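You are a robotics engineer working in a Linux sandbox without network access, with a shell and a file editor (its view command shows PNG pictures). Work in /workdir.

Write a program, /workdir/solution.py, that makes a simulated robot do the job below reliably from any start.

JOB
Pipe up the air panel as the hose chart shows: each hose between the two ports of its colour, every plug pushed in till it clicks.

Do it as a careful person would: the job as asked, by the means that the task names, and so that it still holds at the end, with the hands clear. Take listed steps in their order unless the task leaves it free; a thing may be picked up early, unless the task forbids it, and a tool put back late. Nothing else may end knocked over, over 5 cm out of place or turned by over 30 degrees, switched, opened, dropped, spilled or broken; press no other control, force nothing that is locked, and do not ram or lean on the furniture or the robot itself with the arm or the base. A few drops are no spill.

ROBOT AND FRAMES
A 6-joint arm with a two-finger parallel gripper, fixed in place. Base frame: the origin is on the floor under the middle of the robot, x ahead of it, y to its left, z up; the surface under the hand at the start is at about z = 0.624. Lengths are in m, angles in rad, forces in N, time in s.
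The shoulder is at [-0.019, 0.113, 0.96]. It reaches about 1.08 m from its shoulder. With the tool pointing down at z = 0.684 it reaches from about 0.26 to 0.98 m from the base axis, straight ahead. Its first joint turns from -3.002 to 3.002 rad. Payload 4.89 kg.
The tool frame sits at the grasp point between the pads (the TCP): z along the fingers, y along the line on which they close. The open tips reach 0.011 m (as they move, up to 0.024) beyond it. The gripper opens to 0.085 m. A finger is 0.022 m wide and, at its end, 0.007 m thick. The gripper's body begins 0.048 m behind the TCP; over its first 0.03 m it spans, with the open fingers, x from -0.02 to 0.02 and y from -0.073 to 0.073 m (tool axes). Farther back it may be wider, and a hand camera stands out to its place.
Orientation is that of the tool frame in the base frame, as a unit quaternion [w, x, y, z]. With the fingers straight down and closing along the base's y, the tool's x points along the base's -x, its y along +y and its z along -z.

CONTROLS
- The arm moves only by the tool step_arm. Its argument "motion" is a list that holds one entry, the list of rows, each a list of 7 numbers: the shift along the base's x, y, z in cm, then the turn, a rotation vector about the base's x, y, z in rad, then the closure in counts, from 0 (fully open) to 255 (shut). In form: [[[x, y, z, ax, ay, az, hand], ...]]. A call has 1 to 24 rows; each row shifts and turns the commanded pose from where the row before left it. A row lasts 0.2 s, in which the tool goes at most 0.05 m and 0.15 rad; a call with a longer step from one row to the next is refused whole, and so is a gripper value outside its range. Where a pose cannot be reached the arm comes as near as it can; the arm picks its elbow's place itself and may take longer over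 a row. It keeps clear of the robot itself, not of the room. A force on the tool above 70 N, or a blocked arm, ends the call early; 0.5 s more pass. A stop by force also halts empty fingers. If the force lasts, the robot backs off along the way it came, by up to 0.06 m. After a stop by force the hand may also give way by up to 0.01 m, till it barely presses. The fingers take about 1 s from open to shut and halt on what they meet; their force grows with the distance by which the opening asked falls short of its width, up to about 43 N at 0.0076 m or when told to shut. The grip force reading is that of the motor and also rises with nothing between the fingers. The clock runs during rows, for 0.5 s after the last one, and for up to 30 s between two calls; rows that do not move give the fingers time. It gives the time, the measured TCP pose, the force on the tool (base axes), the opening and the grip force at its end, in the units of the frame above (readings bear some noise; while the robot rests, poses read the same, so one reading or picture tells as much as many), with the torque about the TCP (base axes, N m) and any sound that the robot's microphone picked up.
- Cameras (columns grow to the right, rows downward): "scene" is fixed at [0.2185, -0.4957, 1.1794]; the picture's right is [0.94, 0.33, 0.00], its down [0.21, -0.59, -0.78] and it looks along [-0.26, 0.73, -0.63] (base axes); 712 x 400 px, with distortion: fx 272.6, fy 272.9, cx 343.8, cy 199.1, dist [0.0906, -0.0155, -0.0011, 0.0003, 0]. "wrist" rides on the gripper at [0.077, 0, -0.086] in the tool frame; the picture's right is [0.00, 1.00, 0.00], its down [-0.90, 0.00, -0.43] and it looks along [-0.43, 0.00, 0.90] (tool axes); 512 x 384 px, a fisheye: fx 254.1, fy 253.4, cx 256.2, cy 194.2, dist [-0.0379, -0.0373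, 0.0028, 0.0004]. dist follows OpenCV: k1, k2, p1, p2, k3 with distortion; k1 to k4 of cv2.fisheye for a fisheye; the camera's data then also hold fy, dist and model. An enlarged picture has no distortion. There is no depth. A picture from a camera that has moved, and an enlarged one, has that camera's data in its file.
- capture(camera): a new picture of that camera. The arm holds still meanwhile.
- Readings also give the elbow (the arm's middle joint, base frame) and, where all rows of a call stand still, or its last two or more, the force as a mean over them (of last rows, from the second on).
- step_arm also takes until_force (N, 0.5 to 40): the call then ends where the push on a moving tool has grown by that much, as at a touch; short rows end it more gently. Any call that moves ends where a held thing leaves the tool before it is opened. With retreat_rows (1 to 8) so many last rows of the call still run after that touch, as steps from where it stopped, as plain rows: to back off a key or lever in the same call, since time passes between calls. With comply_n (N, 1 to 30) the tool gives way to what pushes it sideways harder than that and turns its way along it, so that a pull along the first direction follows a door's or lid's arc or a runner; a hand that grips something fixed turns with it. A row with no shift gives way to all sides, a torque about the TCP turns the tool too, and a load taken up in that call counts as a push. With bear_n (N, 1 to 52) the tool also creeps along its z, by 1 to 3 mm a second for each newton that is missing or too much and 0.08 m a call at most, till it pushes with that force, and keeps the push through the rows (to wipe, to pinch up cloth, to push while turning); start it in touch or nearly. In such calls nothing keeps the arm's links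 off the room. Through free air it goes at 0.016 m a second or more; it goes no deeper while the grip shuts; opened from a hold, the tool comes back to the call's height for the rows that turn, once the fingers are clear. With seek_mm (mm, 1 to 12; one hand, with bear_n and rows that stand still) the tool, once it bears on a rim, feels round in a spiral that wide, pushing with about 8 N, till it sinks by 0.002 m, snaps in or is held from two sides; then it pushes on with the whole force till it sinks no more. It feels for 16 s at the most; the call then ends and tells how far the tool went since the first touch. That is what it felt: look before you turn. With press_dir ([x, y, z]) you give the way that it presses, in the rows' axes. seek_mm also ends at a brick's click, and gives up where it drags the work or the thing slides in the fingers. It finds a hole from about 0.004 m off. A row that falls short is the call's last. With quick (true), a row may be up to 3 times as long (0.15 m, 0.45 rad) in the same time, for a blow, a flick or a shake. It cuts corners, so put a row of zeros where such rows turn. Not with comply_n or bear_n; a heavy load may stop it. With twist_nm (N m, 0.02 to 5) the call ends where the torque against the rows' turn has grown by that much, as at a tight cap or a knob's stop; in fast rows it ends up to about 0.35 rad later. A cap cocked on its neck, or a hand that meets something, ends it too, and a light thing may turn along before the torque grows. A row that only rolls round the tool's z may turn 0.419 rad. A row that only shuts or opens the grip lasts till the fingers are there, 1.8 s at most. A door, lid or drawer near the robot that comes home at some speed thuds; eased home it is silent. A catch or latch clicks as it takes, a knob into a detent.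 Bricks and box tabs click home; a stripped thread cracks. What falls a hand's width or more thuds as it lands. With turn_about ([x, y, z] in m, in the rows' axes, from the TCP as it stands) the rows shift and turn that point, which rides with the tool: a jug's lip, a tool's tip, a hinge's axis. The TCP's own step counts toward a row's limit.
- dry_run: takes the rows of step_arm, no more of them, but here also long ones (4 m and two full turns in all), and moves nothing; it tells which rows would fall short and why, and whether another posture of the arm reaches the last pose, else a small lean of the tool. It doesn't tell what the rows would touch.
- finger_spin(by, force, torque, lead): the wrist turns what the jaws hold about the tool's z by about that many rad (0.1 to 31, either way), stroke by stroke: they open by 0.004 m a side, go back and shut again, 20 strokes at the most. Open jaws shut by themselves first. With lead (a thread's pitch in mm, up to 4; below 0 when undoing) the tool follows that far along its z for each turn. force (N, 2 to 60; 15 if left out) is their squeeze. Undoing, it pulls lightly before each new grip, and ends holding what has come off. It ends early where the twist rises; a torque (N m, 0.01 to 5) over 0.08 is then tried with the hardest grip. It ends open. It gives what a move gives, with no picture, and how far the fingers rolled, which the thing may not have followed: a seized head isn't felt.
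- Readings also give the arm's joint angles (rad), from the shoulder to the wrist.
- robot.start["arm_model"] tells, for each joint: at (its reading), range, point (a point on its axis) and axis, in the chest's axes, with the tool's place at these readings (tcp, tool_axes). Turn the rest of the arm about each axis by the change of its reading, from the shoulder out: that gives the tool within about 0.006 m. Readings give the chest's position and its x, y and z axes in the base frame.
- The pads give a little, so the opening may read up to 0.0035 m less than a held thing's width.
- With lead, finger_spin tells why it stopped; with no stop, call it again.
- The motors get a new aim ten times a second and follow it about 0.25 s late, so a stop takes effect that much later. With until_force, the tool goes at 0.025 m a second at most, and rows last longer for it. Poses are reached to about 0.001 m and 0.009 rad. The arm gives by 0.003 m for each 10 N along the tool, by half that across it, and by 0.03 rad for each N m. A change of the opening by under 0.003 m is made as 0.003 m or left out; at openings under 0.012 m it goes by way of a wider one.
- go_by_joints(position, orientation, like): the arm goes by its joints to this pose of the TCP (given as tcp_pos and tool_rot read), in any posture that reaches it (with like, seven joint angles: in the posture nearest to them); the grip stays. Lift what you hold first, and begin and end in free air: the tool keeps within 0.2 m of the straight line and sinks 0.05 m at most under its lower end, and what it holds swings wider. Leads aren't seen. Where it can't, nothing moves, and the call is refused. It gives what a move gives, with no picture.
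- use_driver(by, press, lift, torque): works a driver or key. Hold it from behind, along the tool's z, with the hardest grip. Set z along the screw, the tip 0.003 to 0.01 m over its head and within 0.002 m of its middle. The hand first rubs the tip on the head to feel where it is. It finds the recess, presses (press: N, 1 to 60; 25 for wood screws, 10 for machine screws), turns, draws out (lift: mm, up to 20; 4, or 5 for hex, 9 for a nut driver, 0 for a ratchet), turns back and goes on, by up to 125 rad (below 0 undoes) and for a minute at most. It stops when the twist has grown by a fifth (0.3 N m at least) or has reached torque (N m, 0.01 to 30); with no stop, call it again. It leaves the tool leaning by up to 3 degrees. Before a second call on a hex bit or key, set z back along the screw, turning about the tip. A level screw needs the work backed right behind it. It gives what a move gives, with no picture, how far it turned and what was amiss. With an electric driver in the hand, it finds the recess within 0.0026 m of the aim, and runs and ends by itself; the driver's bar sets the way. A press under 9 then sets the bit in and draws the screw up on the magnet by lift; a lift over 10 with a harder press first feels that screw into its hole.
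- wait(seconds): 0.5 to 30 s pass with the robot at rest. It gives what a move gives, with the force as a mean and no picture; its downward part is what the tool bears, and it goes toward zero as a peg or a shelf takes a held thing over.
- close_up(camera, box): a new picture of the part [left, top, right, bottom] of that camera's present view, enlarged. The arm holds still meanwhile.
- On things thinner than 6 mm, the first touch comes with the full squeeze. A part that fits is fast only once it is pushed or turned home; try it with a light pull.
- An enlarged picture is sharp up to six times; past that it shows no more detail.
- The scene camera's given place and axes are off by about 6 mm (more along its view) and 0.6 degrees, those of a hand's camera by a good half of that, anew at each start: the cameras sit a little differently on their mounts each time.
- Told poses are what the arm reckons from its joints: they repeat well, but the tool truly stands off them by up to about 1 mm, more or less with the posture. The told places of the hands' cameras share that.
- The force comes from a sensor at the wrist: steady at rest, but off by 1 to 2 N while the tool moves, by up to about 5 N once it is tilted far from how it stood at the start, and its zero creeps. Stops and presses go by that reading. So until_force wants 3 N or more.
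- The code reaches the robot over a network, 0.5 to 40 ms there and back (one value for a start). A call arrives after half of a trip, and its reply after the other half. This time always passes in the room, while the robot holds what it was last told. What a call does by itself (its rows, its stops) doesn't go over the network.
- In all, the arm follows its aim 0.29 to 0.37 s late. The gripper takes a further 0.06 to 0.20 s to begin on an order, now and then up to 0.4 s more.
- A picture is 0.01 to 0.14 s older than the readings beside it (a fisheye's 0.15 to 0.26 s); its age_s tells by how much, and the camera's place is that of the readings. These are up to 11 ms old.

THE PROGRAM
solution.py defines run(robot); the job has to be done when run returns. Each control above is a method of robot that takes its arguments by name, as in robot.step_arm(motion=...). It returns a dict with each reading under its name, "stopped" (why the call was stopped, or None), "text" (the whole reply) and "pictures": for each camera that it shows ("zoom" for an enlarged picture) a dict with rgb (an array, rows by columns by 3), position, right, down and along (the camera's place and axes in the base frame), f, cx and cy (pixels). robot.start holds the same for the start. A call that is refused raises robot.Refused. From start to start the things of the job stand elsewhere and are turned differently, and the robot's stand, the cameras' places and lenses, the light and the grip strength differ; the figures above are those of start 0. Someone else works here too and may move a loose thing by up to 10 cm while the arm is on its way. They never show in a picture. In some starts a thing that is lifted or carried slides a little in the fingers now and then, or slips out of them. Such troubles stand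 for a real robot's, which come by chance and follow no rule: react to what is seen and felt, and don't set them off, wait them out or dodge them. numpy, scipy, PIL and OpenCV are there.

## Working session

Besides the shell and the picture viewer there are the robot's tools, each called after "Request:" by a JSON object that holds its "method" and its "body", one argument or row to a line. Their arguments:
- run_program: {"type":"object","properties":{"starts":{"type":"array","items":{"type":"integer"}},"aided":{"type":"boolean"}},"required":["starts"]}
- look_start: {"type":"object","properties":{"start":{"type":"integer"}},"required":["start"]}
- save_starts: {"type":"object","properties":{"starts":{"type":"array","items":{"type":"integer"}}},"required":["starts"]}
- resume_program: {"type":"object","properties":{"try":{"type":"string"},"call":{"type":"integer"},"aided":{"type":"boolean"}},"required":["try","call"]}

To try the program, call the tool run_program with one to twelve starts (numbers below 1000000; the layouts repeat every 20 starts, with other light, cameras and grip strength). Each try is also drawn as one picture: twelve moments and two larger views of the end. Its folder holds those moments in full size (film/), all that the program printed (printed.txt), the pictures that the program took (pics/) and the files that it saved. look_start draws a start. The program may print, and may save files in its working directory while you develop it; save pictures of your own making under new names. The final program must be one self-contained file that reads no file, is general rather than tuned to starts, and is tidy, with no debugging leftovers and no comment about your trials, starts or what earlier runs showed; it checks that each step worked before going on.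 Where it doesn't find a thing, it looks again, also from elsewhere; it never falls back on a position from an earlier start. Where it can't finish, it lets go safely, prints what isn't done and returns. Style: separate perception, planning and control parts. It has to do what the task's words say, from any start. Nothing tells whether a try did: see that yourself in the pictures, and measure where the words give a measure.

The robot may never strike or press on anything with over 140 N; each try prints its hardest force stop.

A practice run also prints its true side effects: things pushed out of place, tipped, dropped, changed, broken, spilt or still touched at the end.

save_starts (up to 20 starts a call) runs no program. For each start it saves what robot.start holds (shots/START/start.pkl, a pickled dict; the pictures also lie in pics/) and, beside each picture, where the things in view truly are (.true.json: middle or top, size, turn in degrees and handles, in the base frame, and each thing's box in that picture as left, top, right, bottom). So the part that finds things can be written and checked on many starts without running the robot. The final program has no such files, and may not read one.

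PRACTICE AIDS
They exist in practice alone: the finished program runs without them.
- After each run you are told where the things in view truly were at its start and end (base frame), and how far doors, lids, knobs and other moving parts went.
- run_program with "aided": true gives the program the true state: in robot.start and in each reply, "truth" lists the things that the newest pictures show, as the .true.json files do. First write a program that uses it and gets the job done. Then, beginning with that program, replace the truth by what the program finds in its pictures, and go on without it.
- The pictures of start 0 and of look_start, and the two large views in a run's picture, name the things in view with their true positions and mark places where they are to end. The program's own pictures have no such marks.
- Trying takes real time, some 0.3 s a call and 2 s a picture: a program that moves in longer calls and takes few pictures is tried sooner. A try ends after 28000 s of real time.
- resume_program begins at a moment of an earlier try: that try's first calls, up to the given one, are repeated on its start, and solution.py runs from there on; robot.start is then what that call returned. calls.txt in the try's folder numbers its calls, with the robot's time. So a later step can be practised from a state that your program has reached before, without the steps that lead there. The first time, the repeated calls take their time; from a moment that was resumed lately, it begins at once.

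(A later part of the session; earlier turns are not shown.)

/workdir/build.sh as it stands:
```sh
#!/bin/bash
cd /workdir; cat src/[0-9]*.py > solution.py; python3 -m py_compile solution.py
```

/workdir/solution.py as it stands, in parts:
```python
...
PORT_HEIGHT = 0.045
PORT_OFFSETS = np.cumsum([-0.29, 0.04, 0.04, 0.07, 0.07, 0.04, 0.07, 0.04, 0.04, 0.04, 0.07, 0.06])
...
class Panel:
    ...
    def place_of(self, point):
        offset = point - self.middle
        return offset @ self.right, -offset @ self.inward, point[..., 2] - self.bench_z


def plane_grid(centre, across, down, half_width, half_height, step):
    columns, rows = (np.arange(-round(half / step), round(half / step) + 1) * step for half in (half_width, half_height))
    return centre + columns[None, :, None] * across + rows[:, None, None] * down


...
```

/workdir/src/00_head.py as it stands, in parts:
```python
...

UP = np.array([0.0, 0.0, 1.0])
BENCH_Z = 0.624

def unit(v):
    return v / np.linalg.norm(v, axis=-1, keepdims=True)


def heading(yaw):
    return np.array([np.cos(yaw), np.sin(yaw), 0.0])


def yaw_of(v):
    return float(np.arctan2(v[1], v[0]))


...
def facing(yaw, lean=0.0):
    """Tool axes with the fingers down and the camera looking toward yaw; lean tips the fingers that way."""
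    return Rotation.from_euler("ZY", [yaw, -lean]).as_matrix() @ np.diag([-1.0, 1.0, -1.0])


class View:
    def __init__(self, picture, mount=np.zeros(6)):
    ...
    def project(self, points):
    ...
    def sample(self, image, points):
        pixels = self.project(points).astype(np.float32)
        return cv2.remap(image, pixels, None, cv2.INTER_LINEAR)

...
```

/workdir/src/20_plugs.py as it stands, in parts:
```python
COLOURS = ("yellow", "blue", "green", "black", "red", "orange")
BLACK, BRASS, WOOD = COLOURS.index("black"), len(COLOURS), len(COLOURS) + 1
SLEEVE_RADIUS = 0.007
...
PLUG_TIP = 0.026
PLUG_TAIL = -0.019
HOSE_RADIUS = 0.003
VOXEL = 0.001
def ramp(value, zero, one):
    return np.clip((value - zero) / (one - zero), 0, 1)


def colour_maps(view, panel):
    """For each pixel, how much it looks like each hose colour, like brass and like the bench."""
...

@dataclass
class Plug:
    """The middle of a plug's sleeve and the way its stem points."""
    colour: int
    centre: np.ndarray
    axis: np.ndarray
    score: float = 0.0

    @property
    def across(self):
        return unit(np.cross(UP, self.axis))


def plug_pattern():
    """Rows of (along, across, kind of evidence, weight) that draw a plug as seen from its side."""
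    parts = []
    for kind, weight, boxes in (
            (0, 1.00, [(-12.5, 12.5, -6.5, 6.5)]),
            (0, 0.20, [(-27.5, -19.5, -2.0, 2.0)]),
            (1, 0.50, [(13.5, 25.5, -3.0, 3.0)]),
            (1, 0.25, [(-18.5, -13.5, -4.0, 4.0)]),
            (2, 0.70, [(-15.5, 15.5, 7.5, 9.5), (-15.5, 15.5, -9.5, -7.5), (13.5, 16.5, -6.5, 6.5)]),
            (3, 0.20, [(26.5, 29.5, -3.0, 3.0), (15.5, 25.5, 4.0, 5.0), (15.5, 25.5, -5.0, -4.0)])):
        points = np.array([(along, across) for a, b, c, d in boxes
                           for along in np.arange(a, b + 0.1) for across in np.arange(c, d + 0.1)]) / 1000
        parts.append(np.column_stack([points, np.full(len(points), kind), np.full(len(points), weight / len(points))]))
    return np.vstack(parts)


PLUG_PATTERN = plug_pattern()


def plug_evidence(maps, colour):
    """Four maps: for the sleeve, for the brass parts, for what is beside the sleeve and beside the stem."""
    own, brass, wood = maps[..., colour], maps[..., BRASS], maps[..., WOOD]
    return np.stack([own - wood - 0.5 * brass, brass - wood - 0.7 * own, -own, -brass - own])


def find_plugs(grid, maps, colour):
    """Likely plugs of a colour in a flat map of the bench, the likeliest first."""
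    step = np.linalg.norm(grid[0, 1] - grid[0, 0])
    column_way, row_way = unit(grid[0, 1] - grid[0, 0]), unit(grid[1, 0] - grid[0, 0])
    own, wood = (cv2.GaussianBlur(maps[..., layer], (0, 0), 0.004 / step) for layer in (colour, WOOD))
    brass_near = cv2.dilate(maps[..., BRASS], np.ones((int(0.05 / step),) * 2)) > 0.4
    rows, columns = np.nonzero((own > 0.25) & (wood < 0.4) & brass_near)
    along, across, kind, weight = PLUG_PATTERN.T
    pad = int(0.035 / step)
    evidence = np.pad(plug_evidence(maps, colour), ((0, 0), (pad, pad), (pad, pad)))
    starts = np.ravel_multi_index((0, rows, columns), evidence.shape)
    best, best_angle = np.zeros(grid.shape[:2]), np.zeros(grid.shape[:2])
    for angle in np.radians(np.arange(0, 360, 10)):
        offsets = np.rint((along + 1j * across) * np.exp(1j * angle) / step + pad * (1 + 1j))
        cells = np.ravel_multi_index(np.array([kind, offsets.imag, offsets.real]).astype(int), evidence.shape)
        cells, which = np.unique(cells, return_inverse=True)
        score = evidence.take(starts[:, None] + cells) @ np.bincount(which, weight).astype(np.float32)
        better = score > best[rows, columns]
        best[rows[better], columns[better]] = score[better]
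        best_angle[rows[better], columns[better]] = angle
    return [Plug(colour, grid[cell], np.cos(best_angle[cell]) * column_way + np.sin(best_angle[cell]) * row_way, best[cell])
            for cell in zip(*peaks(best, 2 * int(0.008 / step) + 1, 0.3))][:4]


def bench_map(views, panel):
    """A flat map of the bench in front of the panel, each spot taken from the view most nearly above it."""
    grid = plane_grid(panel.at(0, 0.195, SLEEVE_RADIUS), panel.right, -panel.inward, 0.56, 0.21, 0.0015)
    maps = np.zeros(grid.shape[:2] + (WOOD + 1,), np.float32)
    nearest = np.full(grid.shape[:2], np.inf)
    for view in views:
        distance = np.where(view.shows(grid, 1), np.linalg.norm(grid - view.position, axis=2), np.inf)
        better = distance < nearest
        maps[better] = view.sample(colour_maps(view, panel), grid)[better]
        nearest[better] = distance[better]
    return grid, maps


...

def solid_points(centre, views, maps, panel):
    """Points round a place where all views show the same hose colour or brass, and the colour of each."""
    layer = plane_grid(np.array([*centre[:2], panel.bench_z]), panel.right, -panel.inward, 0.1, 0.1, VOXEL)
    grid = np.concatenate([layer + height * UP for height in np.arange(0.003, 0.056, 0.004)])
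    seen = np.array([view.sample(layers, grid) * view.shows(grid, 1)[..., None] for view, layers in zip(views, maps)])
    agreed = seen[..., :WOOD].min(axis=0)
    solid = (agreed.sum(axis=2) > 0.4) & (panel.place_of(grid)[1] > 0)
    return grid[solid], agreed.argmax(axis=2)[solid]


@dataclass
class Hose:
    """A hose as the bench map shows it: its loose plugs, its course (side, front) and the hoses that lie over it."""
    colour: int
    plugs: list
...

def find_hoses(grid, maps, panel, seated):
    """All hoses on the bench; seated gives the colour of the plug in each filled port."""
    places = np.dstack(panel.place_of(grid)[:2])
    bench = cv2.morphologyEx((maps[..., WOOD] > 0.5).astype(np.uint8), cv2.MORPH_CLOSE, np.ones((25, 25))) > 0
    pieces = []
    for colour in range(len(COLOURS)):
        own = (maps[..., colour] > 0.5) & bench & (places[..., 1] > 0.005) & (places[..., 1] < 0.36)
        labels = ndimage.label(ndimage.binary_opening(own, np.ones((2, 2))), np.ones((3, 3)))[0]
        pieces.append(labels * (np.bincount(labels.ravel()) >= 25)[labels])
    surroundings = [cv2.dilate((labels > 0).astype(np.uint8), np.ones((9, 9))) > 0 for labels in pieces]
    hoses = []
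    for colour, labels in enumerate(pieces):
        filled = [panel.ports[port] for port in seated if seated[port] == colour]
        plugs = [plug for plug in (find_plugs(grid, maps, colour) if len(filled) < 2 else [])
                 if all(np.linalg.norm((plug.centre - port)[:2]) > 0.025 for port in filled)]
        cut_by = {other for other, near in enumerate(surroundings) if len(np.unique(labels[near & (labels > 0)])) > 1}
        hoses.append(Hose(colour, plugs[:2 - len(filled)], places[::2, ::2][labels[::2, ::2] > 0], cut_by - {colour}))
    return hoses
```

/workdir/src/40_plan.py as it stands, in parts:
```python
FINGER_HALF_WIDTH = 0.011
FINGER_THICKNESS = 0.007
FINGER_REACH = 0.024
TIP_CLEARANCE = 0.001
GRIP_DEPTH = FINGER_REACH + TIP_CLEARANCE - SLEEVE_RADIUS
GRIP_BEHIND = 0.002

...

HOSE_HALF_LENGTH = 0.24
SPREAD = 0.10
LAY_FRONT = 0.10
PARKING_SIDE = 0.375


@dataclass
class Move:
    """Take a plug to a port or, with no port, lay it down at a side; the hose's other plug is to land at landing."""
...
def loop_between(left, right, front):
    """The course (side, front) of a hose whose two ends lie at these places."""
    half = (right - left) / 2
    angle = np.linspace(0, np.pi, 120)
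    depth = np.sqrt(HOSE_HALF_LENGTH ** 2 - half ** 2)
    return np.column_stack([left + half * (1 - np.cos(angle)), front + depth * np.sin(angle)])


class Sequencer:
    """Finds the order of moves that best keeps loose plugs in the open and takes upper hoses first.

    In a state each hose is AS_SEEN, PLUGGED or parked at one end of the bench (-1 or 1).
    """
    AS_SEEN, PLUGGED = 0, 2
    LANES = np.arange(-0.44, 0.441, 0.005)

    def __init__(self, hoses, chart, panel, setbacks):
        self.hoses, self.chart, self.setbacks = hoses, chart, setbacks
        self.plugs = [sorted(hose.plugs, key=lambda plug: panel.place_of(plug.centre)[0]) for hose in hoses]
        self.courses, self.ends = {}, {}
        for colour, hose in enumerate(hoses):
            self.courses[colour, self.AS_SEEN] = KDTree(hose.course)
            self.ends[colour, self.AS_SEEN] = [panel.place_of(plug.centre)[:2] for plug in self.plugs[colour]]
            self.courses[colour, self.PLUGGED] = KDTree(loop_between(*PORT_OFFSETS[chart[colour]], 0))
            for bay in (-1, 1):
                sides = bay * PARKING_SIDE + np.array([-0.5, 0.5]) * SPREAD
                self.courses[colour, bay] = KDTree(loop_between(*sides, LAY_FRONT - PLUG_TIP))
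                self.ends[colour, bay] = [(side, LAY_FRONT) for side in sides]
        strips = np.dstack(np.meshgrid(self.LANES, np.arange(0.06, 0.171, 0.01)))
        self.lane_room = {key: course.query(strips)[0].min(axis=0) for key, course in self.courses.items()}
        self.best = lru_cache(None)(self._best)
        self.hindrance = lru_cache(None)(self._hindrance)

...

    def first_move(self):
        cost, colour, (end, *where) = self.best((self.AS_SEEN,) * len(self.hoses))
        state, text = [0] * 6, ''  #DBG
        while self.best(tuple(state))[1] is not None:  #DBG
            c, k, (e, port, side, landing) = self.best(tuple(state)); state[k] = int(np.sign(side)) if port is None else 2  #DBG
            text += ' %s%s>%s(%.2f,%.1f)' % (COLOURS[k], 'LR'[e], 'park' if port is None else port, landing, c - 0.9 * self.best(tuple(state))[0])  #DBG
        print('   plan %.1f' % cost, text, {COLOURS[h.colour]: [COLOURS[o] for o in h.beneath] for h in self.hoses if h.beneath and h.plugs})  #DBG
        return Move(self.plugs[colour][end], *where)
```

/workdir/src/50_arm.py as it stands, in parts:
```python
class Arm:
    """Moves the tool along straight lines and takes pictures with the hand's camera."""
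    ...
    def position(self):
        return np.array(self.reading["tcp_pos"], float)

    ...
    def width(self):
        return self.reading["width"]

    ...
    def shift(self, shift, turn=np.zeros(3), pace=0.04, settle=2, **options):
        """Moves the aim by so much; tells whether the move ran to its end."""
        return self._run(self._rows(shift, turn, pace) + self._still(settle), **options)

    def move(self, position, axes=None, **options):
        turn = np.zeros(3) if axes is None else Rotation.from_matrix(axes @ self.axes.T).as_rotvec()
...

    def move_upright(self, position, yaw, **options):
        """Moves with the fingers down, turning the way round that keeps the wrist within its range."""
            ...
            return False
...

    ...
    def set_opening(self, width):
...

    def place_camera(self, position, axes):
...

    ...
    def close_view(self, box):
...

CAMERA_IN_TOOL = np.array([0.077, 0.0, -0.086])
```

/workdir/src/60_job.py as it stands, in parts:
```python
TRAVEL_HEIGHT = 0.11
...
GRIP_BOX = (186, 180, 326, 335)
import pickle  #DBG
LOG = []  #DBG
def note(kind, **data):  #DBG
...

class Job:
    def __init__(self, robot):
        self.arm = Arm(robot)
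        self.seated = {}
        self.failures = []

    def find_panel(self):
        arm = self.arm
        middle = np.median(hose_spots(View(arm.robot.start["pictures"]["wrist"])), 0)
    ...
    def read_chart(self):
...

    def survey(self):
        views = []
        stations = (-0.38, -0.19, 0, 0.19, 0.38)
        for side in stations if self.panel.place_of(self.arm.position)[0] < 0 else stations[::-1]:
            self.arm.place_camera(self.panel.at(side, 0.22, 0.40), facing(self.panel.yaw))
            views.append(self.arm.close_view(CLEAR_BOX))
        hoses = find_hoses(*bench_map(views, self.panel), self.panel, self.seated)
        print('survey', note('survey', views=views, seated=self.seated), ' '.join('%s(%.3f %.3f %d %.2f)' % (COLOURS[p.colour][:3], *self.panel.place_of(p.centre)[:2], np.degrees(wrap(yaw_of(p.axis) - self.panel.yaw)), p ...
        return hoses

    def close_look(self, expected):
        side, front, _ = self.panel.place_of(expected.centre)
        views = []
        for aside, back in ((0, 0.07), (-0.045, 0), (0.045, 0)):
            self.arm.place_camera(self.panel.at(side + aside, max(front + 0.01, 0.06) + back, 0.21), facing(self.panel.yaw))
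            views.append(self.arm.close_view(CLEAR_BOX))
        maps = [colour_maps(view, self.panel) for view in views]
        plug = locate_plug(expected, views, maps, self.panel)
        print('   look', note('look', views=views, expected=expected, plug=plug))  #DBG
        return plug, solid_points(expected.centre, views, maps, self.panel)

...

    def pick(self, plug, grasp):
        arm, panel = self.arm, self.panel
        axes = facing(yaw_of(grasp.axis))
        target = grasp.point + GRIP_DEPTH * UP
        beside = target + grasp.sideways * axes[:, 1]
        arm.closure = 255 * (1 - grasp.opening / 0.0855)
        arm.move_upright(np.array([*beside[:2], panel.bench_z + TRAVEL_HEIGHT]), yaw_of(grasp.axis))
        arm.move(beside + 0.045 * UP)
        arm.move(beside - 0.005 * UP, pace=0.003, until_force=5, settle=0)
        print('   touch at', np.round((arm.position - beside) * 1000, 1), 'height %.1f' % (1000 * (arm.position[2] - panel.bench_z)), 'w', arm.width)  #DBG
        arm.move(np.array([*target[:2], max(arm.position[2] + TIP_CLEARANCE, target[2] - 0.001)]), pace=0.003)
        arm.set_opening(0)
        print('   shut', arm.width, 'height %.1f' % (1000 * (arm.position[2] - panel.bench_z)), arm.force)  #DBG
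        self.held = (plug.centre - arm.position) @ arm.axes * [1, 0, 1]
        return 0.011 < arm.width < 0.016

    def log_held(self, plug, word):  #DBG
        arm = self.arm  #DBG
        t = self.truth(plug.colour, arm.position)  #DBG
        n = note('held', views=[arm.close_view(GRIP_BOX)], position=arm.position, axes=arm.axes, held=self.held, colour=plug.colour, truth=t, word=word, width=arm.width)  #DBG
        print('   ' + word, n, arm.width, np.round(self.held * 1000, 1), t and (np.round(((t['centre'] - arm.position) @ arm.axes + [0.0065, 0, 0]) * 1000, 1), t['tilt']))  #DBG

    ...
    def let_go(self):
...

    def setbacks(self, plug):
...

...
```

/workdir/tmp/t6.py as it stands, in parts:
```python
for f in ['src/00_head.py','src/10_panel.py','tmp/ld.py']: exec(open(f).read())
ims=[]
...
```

View /workdir/tmp/o.png

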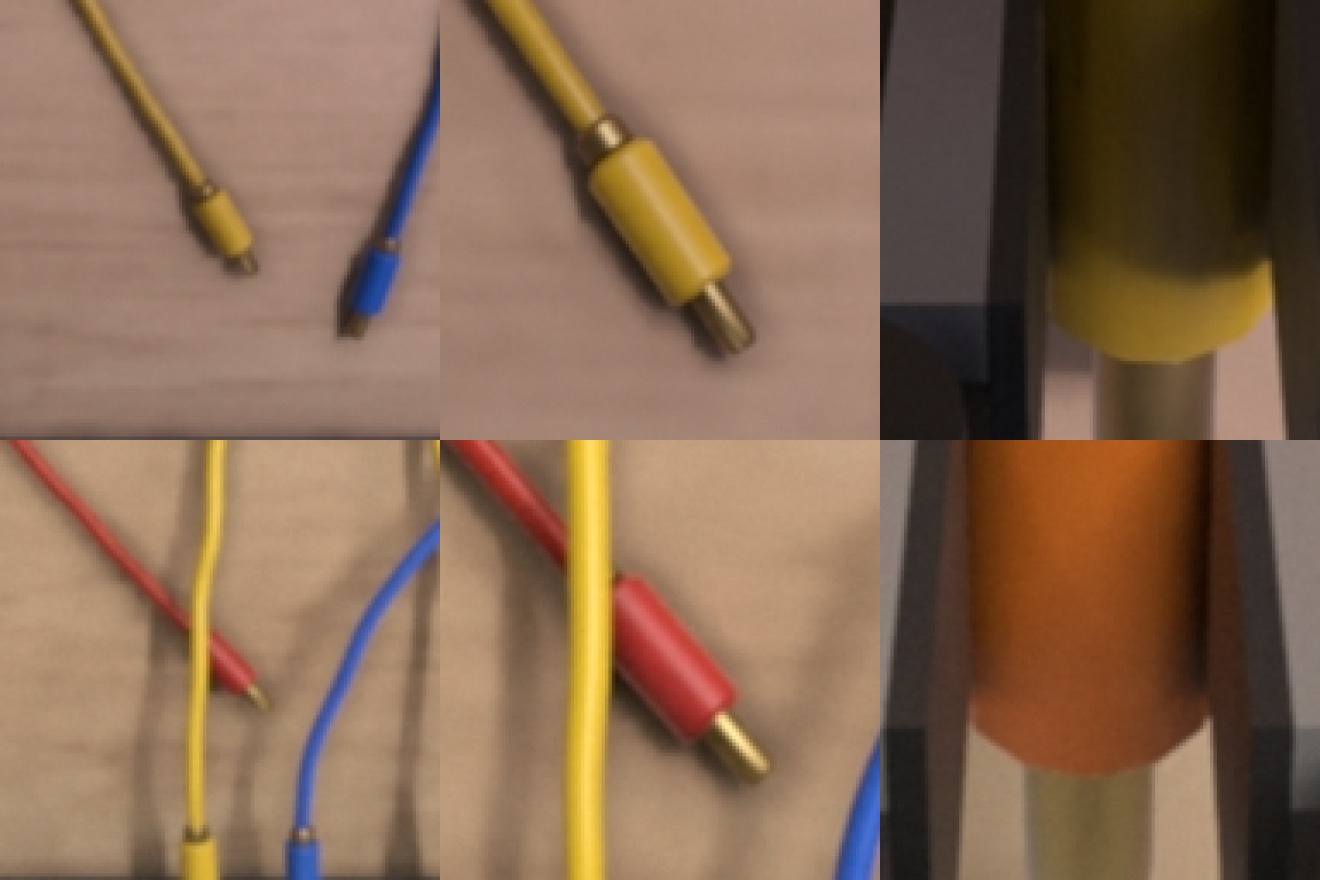

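```bash
cd /workdir && python3 - <<'EOF'
p='src/00_head.py'; s=open(p).read()
s=s.replace("UP = np.array([0.0, 0.0, 1.0])\n","""import builtins, pickle  #DBG
def log(*a):  #DBG
    if __name__ == '__main__': return builtins.print(*a)  #DBG
    with open('log.txt', 'a') as f: builtins.print(*a, file=f)  #DBG
UP = np.array([0.0, 0.0, 1.0])
""")
open(p,'w').write(s)
import re,glob
for p in glob.glob('src/*.py'):
    L=open(p).read().split('\n')
    L=[re.sub(r'(?<![.\w])print\(','log(',l) if l.endswith('#DBG') else l for l in L]
    open(p,'w').write('\n'.join(L))

p='src/20_plugs.py'; s=open(p).read()
a=s.index("def solid_points"); b=s.index("@dataclass\nclass Hose")
s=s[:a]+'''def solid_points(centre, views, maps, panel):
    """The hoses and plugs round a place, as points at their middle height, and the colour of each point."""
    layer = plane_grid(np.array([*centre[:2], panel.bench_z]), panel.right, -panel.inward, 0.085, 0.085, VOXEL)
    grid = np.array([layer + height * UP for height in np.arange(-0.012, 0.07, 0.003)])
    flat = grid.reshape(-1, *layer.shape[1:])
    seen = [view.sample(layers, flat)[..., :WOOD] for view, layers in zip(views, maps)]
    agreed = np.min(seen, axis=0).reshape(*grid.shape[:3], WOOD)
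    solid = agreed.sum(axis=3)
    bulk = ndimage.gaussian_filter1d(solid, 2.0, axis=0, mode="constant")
    middle = (bulk == ndimage.maximum_filter1d(bulk, 7, axis=0)) & (solid > 0.4) & (panel.place_of(grid)[1] > 0)
    return grid[middle], agreed[middle].argmax(axis=1)


'''+s[b:]
a=s.index("def find_hoses")
s=s[:a]+'''def find_hoses(grid, maps, panel, seated):
    """All hoses on the bench; seated gives the colour of the plug in each filled port."""
    places = np.dstack(panel.place_of(grid)[:2])
    floor = cv2.morphologyEx((maps[..., WOOD] < 0.8).astype(np.uint8), cv2.MORPH_OPEN, np.ones((25, 25)))
    maps = maps * (cv2.dilate(floor, np.ones((7, 7))) == 0)[..., None]
    pieces = []
    for colour in range(len(COLOURS)):
        own = (maps[..., colour] > 0.5) & (places[..., 1] > 0.005)
        labels = ndimage.label(ndimage.binary_opening(own, np.ones((2, 2))), np.ones((3, 3)))[0]
        pieces.append(labels * (np.bincount(labels.ravel()) >= 50)[labels])
    surroundings = [cv2.dilate((labels > 0).astype(np.uint8), np.ones((9, 9))) > 0 for labels in pieces]
    hoses = []
    for colour, labels in enumerate(pieces):
        filled = [port for port in seated if seated[port] == colour]
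        plugs = [plug for plug in (find_plugs(grid, maps, colour) if len(filled) < 2 else [])
                 if all(np.linalg.norm((plug.centre - panel.ports[port])[:2]) > 0.02 for port in filled)]
        cut_by = {other for other, near in enumerate(surroundings) if len(np.unique(labels[near & (labels > 0)])) > 1}
        stubs = [(PORT_OFFSETS[port], front) for port in filled for front in np.arange(0, 0.06, 0.004)]
        course = np.vstack([places[::2, ::2][labels[::2, ::2] > 0], *stubs])
        hoses.append(Hose(colour, plugs[:2 - len(filled)], course, cut_by - {colour}))
    return hoses
'''
s=s.replace("plane_grid(panel.at(0, 0.195, SLEEVE_RADIUS), panel.right, -panel.inward, 0.56, 0.21, 0.0015)","plane_grid(panel.at(0, 0.17, SLEEVE_RADIUS), panel.right, -panel.inward, 0.56, 0.19, 0.0015)")
s=s.replace("np.arange(0, 360, 10)","np.arange(0, 360, 6)")
open(p,'w').write(s)

p='src/40_plan.py'; s=open(p).read()
a=s.index("@dataclass\nclass Grasp"); b=s.index("HOSE_HALF_LENGTH =")
s=s[:a]+'''@dataclass
class Grasp:
    """How the open fingers reach a round thing, and how much is in their way.

    They come down off to one side by sideways + swerve, slide in by swerve just above it, and then sink round it.
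    """
    point: np.ndarray
    axis: np.ndarray
    radius: float
    opening: float
    sideways: float
    swerve: float
    cost: float


def fixed_points(panel, seated):
    """The outline, seen from above, of the ports and the plugs in them."""
    places = [(side, 0.0) for side in np.arange(-0.32, 0.321, 0.004)]
    places += [(PORT_OFFSETS[port] + side, front) for port in seated
               for side in (-SLEEVE_RADIUS, SLEEVE_RADIUS) for front in np.arange(0, 0.033, 0.004)]
    return panel.at(*np.transpose(places), PORT_HEIGHT)


def fit_fingers(point, axis, radius, obstacles, fixed):
    """The best way to straddle a round thing among loose obstacles and fixed ones."""
    way = unit(axis * [1, 1, 0])
    frame = np.array([way, np.cross(UP, way), UP])
    along, across, above = frame @ (obstacles - point).T
    near = (np.abs(along) < FINGER_HALF_WIDTH + 0.001) & (above > -0.013)
    low, raised = across[near & (above <= radius + 0.005)], across[near & (above > radius + 0.005)]
    gaps, chosen, cost = np.arange(0.0015, 0.0061, 0.0005), [], 0.0
    for side in (1, -1):
        outside = side * low[side * low >= 0] - (radius + gaps[:, None] + FINGER_THICKNESS)
        costs = (ramp(outside, 0.002, -0.003) ** 2).sum(axis=1) + ((0.006 - gaps) / 0.002) ** 2
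        chosen.append(gaps[costs.argmin()])
        cost += costs.min()
    opening, sideways = 2 * radius + sum(chosen), (chosen[0] - chosen[1]) / 2
    swerves = np.arange(-16, 17) * 0.002
    outside = np.abs(raised - sideways - swerves[:, None]) - opening / 2 - FINGER_THICKNESS
    costs = (ramp(outside, 0.003, -0.003) ** 2).sum(axis=1) + 500 * np.abs(swerves)
    along, across, _ = frame @ (fixed - point).T
    across = across[np.abs(along) < KNUCKLE_HALF_WIDTH] - sideways
    costs += 1000 * (np.abs(across - swerves[:, None]) < opening / 2 + 2 * FINGER_THICKNESS + 0.002).any(axis=1)
    cost += 1000 * (np.abs(across) < opening / 2 + KNUCKLE_THICKNESS).any()
    return Grasp(point, axis, radius, opening, sideways, swerves[costs.argmin()], cost + costs.min())


def others_than(point, axis, radius, colour, points, colours):
    """The points that belong neither to a straight round thing nor to its shadow."""
    offsets = points - point
    across = offsets @ unit(np.cross(UP, axis))
    shadow = (colours == BLACK) & (offsets[:, 2] < 0.001)
    return points[~((np.isin(colours, (colour, BRASS)) | shadow) & (np.abs(across) < radius + 0.003) & (offsets[:, 2] < 0.012))]


def sleeve_grasp(plug, points, colours, fixed):
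    obstacles = others_than(plug.centre, plug.axis, SLEEVE_RADIUS, plug.colour, points, colours)
    options = []
    for behind in GRIP_BEHIND + np.arange(0, 0.0061, 0.002):
        grasp = fit_fingers(plug.centre - behind * plug.axis, plug.axis, SLEEVE_RADIUS, obstacles, fixed)
        options.append(replace(grasp, cost=grasp.cost + (behind - GRIP_BEHIND) * 1000))
    return min(options, key=lambda grasp: grasp.cost)


def hose_grasp(plug, points, colours, fixed):
    """The best grasp on the hose a little way behind a plug, or None."""
    own = points[colours == plug.colour]
    options = []
    for seed in own[::12]:
        piece = own[np.linalg.norm(own - seed, axis=1) < 0.013]
        point = piece.mean(axis=0)
        ahead = (plug.centre - point) * [1, 1, 0]
        if len(piece) < 60 or np.linalg.norm(ahead) < FINGER_HALF_WIDTH - PLUG_TAIL + 0.002:
            continue
        variances, directions = np.linalg.eigh(np.cov(piece[:, :2].T))
        if variances[0] > 0.0024 ** 2:
            continue
        axis = np.append(directions[:, 1], 0) * np.sign(directions[:, 1] @ ahead[:2])
        grasp = fit_fingers(point, axis, HOSE_RADIUS, others_than(point, axis, HOSE_RADIUS, plug.colour, points, colours), fixed)
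        astray = np.linalg.norm(unit(ahead) - unit(axis + plug.axis)) + 0.3 * np.linalg.norm(axis - plug.axis)
        options.append(replace(grasp, cost=grasp.cost + 100 * np.linalg.norm(ahead) + 100 * astray * (plug.score > 0)))
    return min(options, key=lambda grasp: grasp.cost, default=None)


'''+s[b:]
s=s.replace("FINGER_REACH = 0.024\n","FINGER_REACH = 0.024\nKNUCKLE_HALF_WIDTH = 0.018\nKNUCKLE_THICKNESS = 0.025\n")
s=s.replace("SPREAD = 0.10\n","PARKED_SPREAD = 0.11\nPLUGGED_SPREAD = 0.14\n").replace("PARKING_SIDE = 0.375","PARKING_SIDE = 0.37")
a=s.index("    def __init__(self, hoses"); b=s.index("    def first_move")
s=s[:a]+'''    def __init__(self, hoses, chart, panel, setbacks, parked):
        self.hoses, self.chart, self.setbacks, self.parked = hoses, chart, setbacks, parked
        self.plugs = [left_and_right(hose, panel) for hose in hoses]
        self.courses, self.ends = {}, {}
        for colour, hose in enumerate(hoses):
            self.courses[colour, self.AS_SEEN] = KDTree(hose.course)
            self.ends[colour, self.AS_SEEN] = [panel.place_of(plug.centre)[:2] for plug in self.plugs[colour].values()]
            self.courses[colour, self.PLUGGED] = KDTree(loop_between(*PORT_OFFSETS[chart[colour]], 0))
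            for bay in (-1, 1):
                sides = bay * PARKING_SIDE + np.array([-0.5, 0.5]) * PARKED_SPREAD
                self.courses[colour, bay] = KDTree(loop_between(*sides, LAY_FRONT - PLUG_TIP))
                self.ends[colour, bay] = [(side, LAY_FRONT) for side in sides]
        self.landing_room = {(key, way): landing_room(course, way) for key, course in self.courses.items() for way in (-1, 1)}
        self.best = lru_cache(None)(self._best)
        self.hindrance = lru_cache(None)(self._hindrance)

    def _hindrance(self, hose, other):
        """For each plug of a hose, how much another hose stands in the way of lifting by it."""
        if other[1] == self.AS_SEEN:
            covered = hose[1] == self.AS_SEEN and other[0] in self.hoses[hose[0]].beneath
        else:
            covered = self.courses[hose].count_neighbors(self.courses[other], 0.005) > 0
        loose = other[1] != self.PLUGGED and bool(self.plugs[other[0]])
        room = self.courses[other].query(self.ends[hose])[0]
        return covered * (3.0 if loose else 1.0) + 4 * ramp(room, 0.024 if other[1] == hose[1] else 0.04, 0.012)

    def _options(self, state, colour):
        """Each way to move a hose as (cost, its new status, which plug, port, side, landing)."""
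        others = [other for other in enumerate(state) if other[0] != colour]
        as_seen = state[colour] == self.AS_SEEN
        lifting = sum(self.hindrance((colour, state[colour]), other) for other in others)
        for end, cost in zip(self.plugs[colour] if as_seen else (0, 1), lifting):
            way = 1 - 2 * end
            crowding = 6 * ramp(np.min([self.landing_room[other, way] for other in others], axis=0), 0.06, 0.0) ** 2
            if as_seen:
                cost += self.setbacks(self.plugs[colour][end])
                for bay in {-1, 1} - set(state) if colour not in self.parked else ():
                    side, landing = bay * PARKING_SIDE + way * np.array([-0.5, 0.5]) * PARKED_SPREAD
                    yield cost + 1.8 + 0.5 * np.interp(landing, LANES, crowding), bay, end, None, side, landing
            port = self.chart[colour][end]
            stretch = way * (LANES - PORT_OFFSETS[port]) - PLUGGED_SPREAD
            costs = np.where((stretch > -0.001) & (stretch < 0.10), crowding + 6 * stretch, np.inf)
            yield cost + costs.min(), self.PLUGGED, end, port, PORT_OFFSETS[port], LANES[costs.argmin()]

    def _best(self, state):
        """The least cost of finishing from a state, and the first move."""
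        plans = []
        for colour, status in enumerate(state):
            if status != self.PLUGGED and self.plugs[colour]:
                for cost, after, *move in self._options(state, colour):
                    later = self.best(state[:colour] + (after,) + state[colour + 1:])[0]
                    plans.append((cost + (0.9 if after == self.PLUGGED else 1.0) * later, colour, move))
        return min(plans, key=lambda plan: plan[0], default=(0.0, None, None))

'''+s[b:]
s=s.replace("    LANES = np.arange(-0.44, 0.441, 0.005)\n","").replace("PARKING_SIDE = 0.37\n","PARKING_SIDE = 0.37\nLANES = np.arange(-0.44, 0.441, 0.005)\n")
s=s.replace("c - 0.9 * self.best","c - (1 if port is None else 0.9) * self.best")
s=s.replace('''class Sequencer:''','''def landing_room(course, way):
    """For each lane, the room that a course leaves to a hanging plug that touches down and slides out to there."""
    slide = np.linspace(0, 1, 12)[:, None]
    track = np.dstack(np.broadcast_arrays(LANES + way * (0.08 * slide - 0.07), 0.19 - 0.11 * slide))
    return (course.query(track)[0] + 0.025 * ramp(slide, 0.7, 0)).min(axis=0)


def left_and_right(hose, panel):
    """A hose's plugs by the leg of its loop that they end, 0 for the left and 1 for the right, even if the legs cross."""
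    if not hose.plugs:
        return {}
    left = sum(plug.across for plug in hose.plugs)
    legs = [(plug.centre - 0.18 * plug.axis) @ left for plug in hose.plugs]
    if len(legs) == 1 and len(hose.course):
        legs.append(panel.at(*hose.course.mean(axis=0), 0) @ left)
    return {int(leg < np.mean(legs)): plug for leg, plug in zip(legs, hose.plugs)}


def clearing_move(plug, hoses, panel, anchor):
    """The move that lays a plug where there is most room; anchor is the port that holds its hose, if one does."""
    others = KDTree(np.vstack([hose.course for hose in hoses if hose.colour != plug.colour]))
    room = others.query(np.dstack(np.meshgrid(LANES, LAY_FRONT + np.arange(-0.02, 0.07, 0.01))))[0].min(axis=0)
    worth = np.minimum(room, 0.07) - 0.01 * np.abs(LANES - panel.place_of(plug.centre)[0])
    if anchor is not None:
        span = np.abs(LANES - PORT_OFFSETS[anchor])
        return Move(plug, None, LANES[np.argmax(worth - (span < 0.09) - (span > 0.24))], None)
    options = []
    for way in (-1, 1):
        landings = LANES + way * PARKED_SPREAD
        total = worth + 0.3 * np.interp(landings, LANES, np.minimum(landing_room(others, way), 0.06), -1, -1)
        options.append((total.max(), LANES[total.argmax()], landings[total.argmax()]))
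    return Move(plug, None, *max(options)[1:])


class Sequencer:''')
open(p,'w').write(s)

p='src/50_arm.py'; s=open(p).read()
s=s.replace('''
CAMERA_IN_TOOL = np.array([0.077, 0.0, -0.086])''','''
    def aimed_view(self, point, size):
        """A close view of so many pixels round a point."""
        home = Arm(self.robot)
        lens = View(self.robot.start["pictures"]["wrist"], self.mount)
        pixel = lens.project(home.position + home.axes @ self.axes.T @ (point - self.position))
        corner = np.clip(pixel - size / 2, 0, np.array(lens.rgb.shape[1::-1]) - size)
        return self.close_view([*corner, *(corner + size)])

CAMERA_IN_TOOL = np.array([0.077, 0.0, -0.086])''')
open(p,'w').write(s)

p='src/60_job.py'; s=open(p).read()
a=s.index("    def survey(self):"); b=s.index("        hoses = find_hoses")
s=s[:a]+'''    def survey(self):
        views = []
        stations = np.linspace(-0.4, 0.4, 6)
        for side in stations if self.panel.place_of(self.arm.position)[0] < 0 else stations[::-1]:
            self.arm.place_camera(self.panel.at(side, 0.18, 0.42), facing(self.panel.yaw))
            views.append(self.arm.aimed_view(self.panel.at(side, 0.17, 0), 170))
'''+s[b:]
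a=s.index("    def close_look"); b=s.index("        maps = [colour_maps(view")
s=s[:a]+'''    def close_look(self, expected):
        middle = expected.centre - 0.02 * expected.axis
        side, front, _ = self.panel.place_of(middle)
        views = []
        for aside, back in ((0, 0.10), (-0.07, 0), (0.07, 0)):
            self.arm.place_camera(self.panel.at(side + aside, max(front, 0.06) + back, 0.25), facing(self.panel.yaw))
            views.append(self.arm.aimed_view(middle, 150))
'''+s[b:]
s=s.replace("solid_points(expected.centre, views","solid_points(middle, views").replace("import pickle  #DBG\n","")
a=s.index("    def pick("); b=s.index("    def log_held")
s=s[:a]+'''    def pick(self, grasp):
        """Closes the fingers on a sleeve or a hose; tells whether they hold something of its width."""
        arm, panel = self.arm, self.panel
        yaw = yaw_of(grasp.axis)
        across = heading(yaw + np.pi / 2)
        on_bench = panel.bench_z + FINGER_REACH + TIP_CLEARANCE
        target = np.array([*grasp.point[:2], max(grasp.point[2] + GRIP_DEPTH, on_bench)])
        beside = target + grasp.sideways * across
        entry = beside + grasp.swerve * across
        arm.closure = closure_for(grasp.opening)
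        arm.move_upright(np.array([*entry[:2], panel.bench_z + TRAVEL_HEIGHT]), yaw)
        if grasp.swerve:
            skim = (2 * grasp.radius + 0.0015) * UP
            if not (arm.move(entry + skim, pace=0.005, until_force=8) and arm.move(beside + skim, pace=0.004, until_force=8)):
                return False
        arm.move(beside + 0.02 * UP, facing(yaw), pace=0.005, until_force=8)
        arm.move(beside - 0.003 * UP, pace=0.003, until_force=10, settle=1)
        log('   touch at', np.round((arm.position - beside) * 1000, 1), 'height %.1f' % (1000 * (arm.position[2] - panel.bench_z)), 'w', arm.width, arm.force)  #DBG
        if arm.position[2] > target[2] + 0.003:
            return False
        arm.move(np.array([*target[:2], arm.position[2] + TIP_CLEARANCE]), pace=0.003)
        arm.set_opening(0)
        log('   shut', arm.width, 'height %.1f' % (1000 * (arm.position[2] - panel.bench_z)), arm.force)  #DBG
        return self.holds(grasp)

    def holds(self, grasp):
        return abs(self.arm.width - 2 * grasp.radius + 0.001) < 0.003

'''+s[b:]
s=s.replace("class Job:","def closure_for(width):\n    return float(np.clip(255 * (1 - width / 0.0855), 0, 255))\n\n\nclass Job:")
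open(p,'w').write(s)
EOF
cat > tmp/exp_hand.py <<'EOF'


def run(robot):
    job = Job(robot); arm = job.arm
    job.find_panel(); panel = job.panel
    job.read_chart()
    rng = np.random.default_rng(int(panel.bench_z * 1e7))
    hoses = job.survey()
    allp = [p for h in hoses for p in h.plugs]
    for hose in hoses:
        if not hose.plugs: continue
        others = KDTree(np.vstack([h.course for h in hoses if h is not hose]))
        expected = max(hose.plugs, key=lambda p: others.query(panel.place_of(p.centre)[:2])[0])
        plug, solids = job.close_look(expected)
        if plug is None: continue
        fixed = fixed_points(panel, {})
        grasp = sleeve_grasp(plug, *solids, fixed)
        hg = hose_grasp(plug, *solids, fixed)
        log(COLOURS[hose.colour], plug.score, grasp.cost, hg and hg.cost)
        if grasp.cost > 10: continue
        yaw = yaw_of(plug.axis)
        arm.closure = closure_for(0.026)
        arm.move_upright(plug.centre + 0.1 * UP, yaw)
        for k in range(4):
            lean = rng.uniform(-0.3, 0.3) if k % 2 else 0
            at = np.array([*(plug.centre - rng.uniform(-5, 9) / 1000 * plug.axis)[:2], panel.bench_z + 0.007])
            axes = facing(yaw, lean)
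            p = at - axes[:, 2] * (0.018 + 0.011 * abs(lean) + (0 if lean else rng.uniform(0, 0.003)))
            arm.move(p + 0.03 * UP, axes); arm.move(p, axes, pace=0.005, until_force=6)
            arm.set_opening(0)
            job.held = (plug.centre - arm.position) @ arm.axes
            arm.shift(0.03 * UP, pace=0.01)
            job.log_held(plug, 'lean %.2f' % lean)
            arm.shift(-0.03 * UP, pace=0.01)
            arm.set_opening(0.026)
        job.let_go()
        if hg and hg.cost < 20 and hose.colour % 3 == 0:
            ok = job.pick(hg)
            side = panel.place_of(arm.position)[0]
            arm.move_upright(panel.at(side, 0.13, 0.5), panel.yaw, pace=0.02)
            log('hose hung', ok, arm.width); job.log_held(plug, 'hose')
            arm.move(panel.at(side, 0.14, 0.03), pace=0.02)
            job.let_go()
    job.survey()
EOF
./build.sh; cat src/[0-9]*.py tmp/exp_hand.py > solution.py
```

```text
(no output)
```

Request:
{"method": "run_program", "body": {
  "starts": [0,1,2,7,8,10],
  "aided": true
}}

```text
start 0: the program ran to its end; ended at 400 s after 320 calls; force stops 0; side effects: none; picture: runs/012_start0/film.png
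truly, at the start (base frame, m): yellow hose middle [0.205, 0.537, 0.628]; yellow plug middle [0.31, 0.625, 0.631], turned -64.0 degrees; yellow plug middle [0.339, 0.567, 0.631], turned -64.0 degrees; blue hose middle [0.323, 0.455, 0.628]; blue plug middle [0.41, 0.561, 0.631], turned -53.0 degrees; blue plug middle [0.448, 0.51, 0.631], turned -53.0 degrees; green hose middle [0.396, 0.385, 0.628]; green plug middle [0.495, 0.48, 0.631], turned -59.0 degrees; green plug middle [0.528, 0.425, 0.631], turned -59.0 degrees; black hose middle [0.52, 0.284, 0.628]; black plug middle [0.592, 0.4, 0.631], turned -45.0 degrees; black plug middle [0.637, 0.355, 0.631], turned -45.0 degrees; red hose middle [0.617, 0.193, 0.63]; red plug middle [0.686, 0.308, 0.631], turned -44.0 degrees; red plug middle [0.719, 0.281, 0.631], turned -36.0 degrees; orange hose middle [0.602, 0.124, 0.629]
truly, at the end (base frame, m): yellow hose middle [0.197, 0.496, 0.628]; yellow plug middle [0.273, 0.602, 0.631], turned -46.0 degrees; yellow plug middle [0.287, 0.596, 0.631], turned -31.0 degrees; blue hose middle [0.323, 0.455, 0.628]; blue plug middle [0.409, 0.56, 0.631], turned -53.0 degrees; blue plug middle [0.448, 0.51, 0.631], turned -53.0 degrees; green hose middle [0.396, 0.384, 0.628]; green plug middle [0.495, 0.48, 0.631], turned -59.0 degrees; green plug middle [0.527, 0.425, 0.631], turned -59.0 degrees; black hose middle [0.482, 0.26, 0.63]; black plug middle [0.56, 0.364, 0.632], turned -47.0 degrees; black plug middle [0.531, 0.379, 0.631], turned -9.0 degrees; red hose middle [0.618, 0.193, 0.63]; red plug middle [0.687, 0.308, 0.631], turned -45.0 degrees; red plug middle [0.72, 0.281, 0.631], turned -36.0 degrees; orange hose middle [0.602, 0.123, 0.629]

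start 1: the program ran to its end; ended at 367 s after 285 calls; force stops 0; side effects: none; picture: runs/012_start1/film.png
truly, at the start (base frame, m): yellow hose middle [0.141, 0.69, 0.617]; yellow plug middle [0.221, 0.802, 0.62], turned -49.0 degrees; yellow plug middle [0.263, 0.754, 0.62], turned -49.0 degrees; blue hose middle [0.273, 0.534, 0.617]; blue plug middle [0.281, 0.67, 0.62], turned -17.0 degrees; blue plug middle [0.342, 0.652, 0.62], turned -17.0 degrees; green hose middle [0.327, 0.534, 0.62]; green plug middle [0.393, 0.648, 0.622], turned 157.0 degrees; green plug middle [0.445, 0.581, 0.62], turned 105.0 degrees; black hose middle [0.445, 0.418, 0.617]; black plug middle [0.493, 0.538, 0.62], turned -39.0 degrees; black plug middle [0.535, 0.525, 0.62], turned -29.0 degrees; red hose middle [0.558, 0.371, 0.619]; red plug middle [0.575, 0.505, 0.62], turned -21.0 degrees; red plug middle [0.626, 0.49, 0.62], turned -17.0 degrees; orange hose middle [0.599, 0.33, 0.619]
truly, at the end (base frame, m): yellow hose middle [0.126, 0.699, 0.619]; yellow plug middle [0.212, 0.795, 0.621], turned -52.0 degrees; yellow plug middle [0.18, 0.817, 0.62], turned -13.0 degrees; blue hose middle [0.272, 0.534, 0.617]; blue plug middle [0.281, 0.67, 0.62], turned -17.0 degrees; blue plug middle [0.342, 0.652, 0.62], turned -17.0 degrees; green hose middle [0.328, 0.533, 0.62]; green plug middle [0.393, 0.648, 0.621], turned 157.0 degrees; green plug middle [0.445, 0.581, 0.62], turned 105.0 degrees; black hose middle [0.423, 0.433, 0.619]; black plug middle [0.497, 0.538, 0.621], turned -47.0 degrees; black plug middle [0.471, 0.554, 0.62], turned -9.0 degrees; red hose middle [0.558, 0.373, 0.619]; red plug middle [0.575, 0.506, 0.62],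 turned -22.0 degrees; red plug middle [0.627, 0.491, 0.62], turned -16.0 degrees; orange hose middle [0.599, 0.33, 0.619]

start 2: the program ran to its end; ended at 371 s after 285 calls; force stops 0; side effects: none; picture: runs/012_start2/film.png
truly, at the start (base frame, m): yellow hose middle [0.278, 0.707, 0.619]; yellow plug middle [0.385, 0.793, 0.622], turned -65.0 degrees; yellow plug middle [0.412, 0.735, 0.622], turned -65.0 degrees; blue hose middle [0.421, 0.507, 0.621]; blue plug middle [0.418, 0.645, 0.622], turned -13.0 degrees; blue plug middle [0.477, 0.629, 0.622], turned -10.0 degrees; green hose middle [0.478, 0.452, 0.621]; green plug middle [0.516, 0.572, 0.623], turned -34.0 degrees; green plug middle [0.566, 0.566, 0.622], turned -28.0 degrees; black hose middle [0.559, 0.415, 0.619]; black plug middle [0.622, 0.537, 0.622], turned -41.0 degrees; black plug middle [0.67, 0.494, 0.622], turned -41.0 degrees; red hose middle [0.616, 0.328, 0.621]; red plug middle [0.698, 0.433, 0.622], turned -48.0 degrees; red plug middle [0.709, 0.419, 0.622], turned -36.0 degrees; orange hose middle [0.693, 0.303, 0.621]
truly, at the end (base frame, m): yellow hose middle [0.26, 0.663, 0.619]; yellow plug middle [0.344, 0.766, 0.622], turned -50.0 degrees; yellow plug middle [0.358, 0.755, 0.622], turned -36.0 degrees; blue hose middle [0.421, 0.507, 0.621]; blue plug middle [0.418, 0.645, 0.622], turned -12.0 degrees; blue plug middle [0.477, 0.629, 0.622], turned -10.0 degrees; green hose middle [0.479, 0.452, 0.621]; green plug middle [0.514, 0.576, 0.623], turned -33.0 degrees; green plug middle [0.566, 0.565, 0.622], turned -27.0 degrees; black hose middle [0.534, 0.42, 0.622]; black plug middle [0.611, 0.526, 0.623], turned -46.0 degrees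; black plug middle [0.583, 0.539, 0.622], turned -11.0 degrees; red hose middle [0.616, 0.327, 0.621]; red plug middle [0.698, 0.433, 0.622], turned -48.0 degrees; red plug middle [0.709, 0.419, 0.622], turned -36.0 degrees; orange hose middle [0.694, 0.303, 0.621]

start 7: the program ran to its end; ended at 418 s after 320 calls; force stops 0; side effects: none; picture: runs/012_start7/film.png
truly, at the start (base frame, m): yellow hose middle [0.165, 0.563, 0.616]; yellow plug middle [0.169, 0.7, 0.619], turned -15.0 degrees; yellow plug middle [0.231, 0.684, 0.619], turned -15.0 degrees; blue hose middle [0.198, 0.486, 0.618]; blue plug middle [0.264, 0.592, 0.621], turned 157.0 degrees; blue plug middle [0.307, 0.562, 0.619], turned 119.0 degrees; green hose middle [0.297, 0.41, 0.616]; green plug middle [0.38, 0.517, 0.619], turned -50.0 degrees; green plug middle [0.416, 0.477, 0.619], turned -50.0 degrees; black hose middle [0.383, 0.379, 0.616]; black plug middle [0.477, 0.478, 0.619], turned -58.0 degrees; black plug middle [0.512, 0.424, 0.619], turned -57.0 degrees; red hose middle [0.504, 0.266, 0.618]; red plug middle [0.573, 0.388, 0.619], turned -41.0 degrees; red plug middle [0.612, 0.343, 0.619], turned -39.0 degrees; orange hose middle [0.501, 0.17, 0.618]
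truly, at the end (base frame, m): yellow hose middle [0.098, 0.564, 0.616]; yellow plug middle [0.171, 0.673, 0.619], turned -44.0 degrees; yellow plug middle [0.186, 0.667, 0.619], turned -31.0 degrees; blue hose middle [0.199, 0.486, 0.617]; blue plug middle [0.265, 0.594, 0.62], turned 158.0 degrees; blue plug middle [0.305, 0.562, 0.619], turned 119.0 degrees; green hose middle [0.296, 0.411, 0.616]; green plug middle [0.38, 0.516, 0.619], turned -51.0 degrees; green plug middle [0.416, 0.477, 0.619], turned -49.0 degrees; black hose middle [0.4, 0.326, 0.617]; black plug middle [0.493, 0.415, 0.619], turned -59.0 degrees; black plug middle [0.477, 0.431, 0.621], turned -24.0 degrees; red hose middle [0.504, 0.267, 0.618]; red plug middle [0.573, 0.387, 0.619], turned -42.0 degrees; red plug middle [0.613, 0.344, 0.619], turned -40.0 degrees; orange hose middle [0.502, 0.171, 0.618]

start 8: the program ran to its end; ended at 417 s after 320 calls; force stops 0; side effects: none; picture: runs/012_start8/film.png
truly, at the start (base frame, m): yellow hose middle [0.139, 0.565, 0.624]; yellow plug middle [0.249, 0.647, 0.627], turned -67.0 degrees; yellow plug middle [0.274, 0.588, 0.627], turned -67.0 degrees; blue hose middle [0.219, 0.46, 0.624]; blue plug middle [0.309, 0.563, 0.627], turned -55.0 degrees; blue plug middle [0.346, 0.511, 0.627], turned -55.0 degrees; green hose middle [0.344, 0.344, 0.626]; green plug middle [0.412, 0.466, 0.627], turned -41.0 degrees; green plug middle [0.447, 0.426, 0.627], turned -36.0 degrees; black hose middle [0.407, 0.304, 0.626]; black plug middle [0.495, 0.404, 0.627], turned -55.0 degrees; black plug middle [0.536, 0.359, 0.627], turned -55.0 degrees; red hose middle [0.499, 0.184, 0.624]; red plug middle [0.574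, 0.299, 0.627], turned -47.0 degrees; red plug middle [0.618, 0.252, 0.627], turned -47.0 degrees; orange hose middle [0.627, 0.086, 0.624]
truly, at the end (base frame, m): yellow hose middle [0.149, 0.573, 0.625]; yellow plug middle [0.247, 0.656, 0.628], turned -60.0 degrees; yellow plug middle [0.218, 0.683, 0.627], turned -21.0 degrees; blue hose middle [0.219, 0.46, 0.624]; blue plug middle [0.309, 0.563, 0.627], turned -55.0 degrees; blue plug middle [0.345, 0.51, 0.627], turned -55.0 degrees; green hose middle [0.461, 0.315, 0.624]; green plug middle [0.416, 0.447, 0.627], turned 4.0 degrees; green plug middle [0.474, 0.449, 0.627], turned 11.0 degrees; black hose middle [0.41, 0.251, 0.627]; black plug middle [0.471, 0.367, 0.628], turned -38.0 degrees; black plug middle [0.512, 0.346, 0.628], turned -37.0 degrees; red hose middle [0.5, 0.183, 0.624]; red plug middle [0.573, 0.299, 0.627], turned -46.0 degrees; red plug middle [0.618, 0.252, 0.627], turned -46.0 degrees; orange hose middle [0.627, 0.086, 0.624]

start 10: the program ran to its end; ended at 410 s after 319 calls; force stops 1, the hardest at 70 N; side effects: none; picture: runs/012_start10/film.png
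truly, at the start (base frame, m): yellow hose middle [0.309, 0.563, 0.619]; yellow plug middle [0.333, 0.698, 0.62], turned -22.0 degrees; yellow plug middle [0.395, 0.672, 0.62], turned -27.0 degrees; blue hose middle [0.29, 0.536, 0.621]; blue plug middle [0.418, 0.573, 0.621], turned -86.0 degrees; blue plug middle [0.424, 0.539, 0.62], turned -76.0 degrees; green hose middle [0.396, 0.468, 0.617]; green plug middle [0.506, 0.549, 0.62], turned -67.0 degrees; green plug middle [0.531, 0.49, 0.62], turned -67.0 degrees; black hose middle [0.526, 0.361, 0.619]; black plug middle [0.594, 0.479, 0.62], turned -42.0 degrees; black plug middle [0.634, 0.442, 0.62], turned -42.0 degrees; red hose middle [0.543, 0.285, 0.618]; red plug middle [0.667, 0.337, 0.62], turned -80.0 degrees; red plug middle [0.679, 0.285, 0.62], turned -78.0 degrees; orange hose middle [0.715, 0.112, 0.617]
truly, at the end (base frame, m): yellow hose middle [0.229, 0.616, 0.619]; yellow plug middle [0.354, 0.68, 0.621], turned -73.0 degrees; yellow plug middle [0.36, 0.626, 0.622], turned -71.0 degrees; blue hose middle [0.313, 0.648, 0.617]; blue plug middle [0.432, 0.593, 0.62], turned -128.0 degrees; blue plug middle [0.418, 0.562, 0.62], turned -117.0 degrees; green hose middle [0.396, 0.468, 0.617]; green plug middle [0.506, 0.549, 0.62], turned -67.0 degrees; green plug middle [0.531, 0.49, 0.62], turned -67.0 degrees; black hose middle [0.48, 0.299, 0.619]; black plug middle [0.561, 0.397, 0.621], turned -58.0 degrees; black plug middle [0.583, 0.388, 0.628], turned -35.0 degrees; red hose middle [0.561, 0.367, 0.621]; red plug middle [0.694, 0.339, 0.62], turned -118.0 degrees; red plug middle [0.669, 0.284, 0.62], turned -111.0 degrees; orange hose middle [0.714, 0.112, 0.617]
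```

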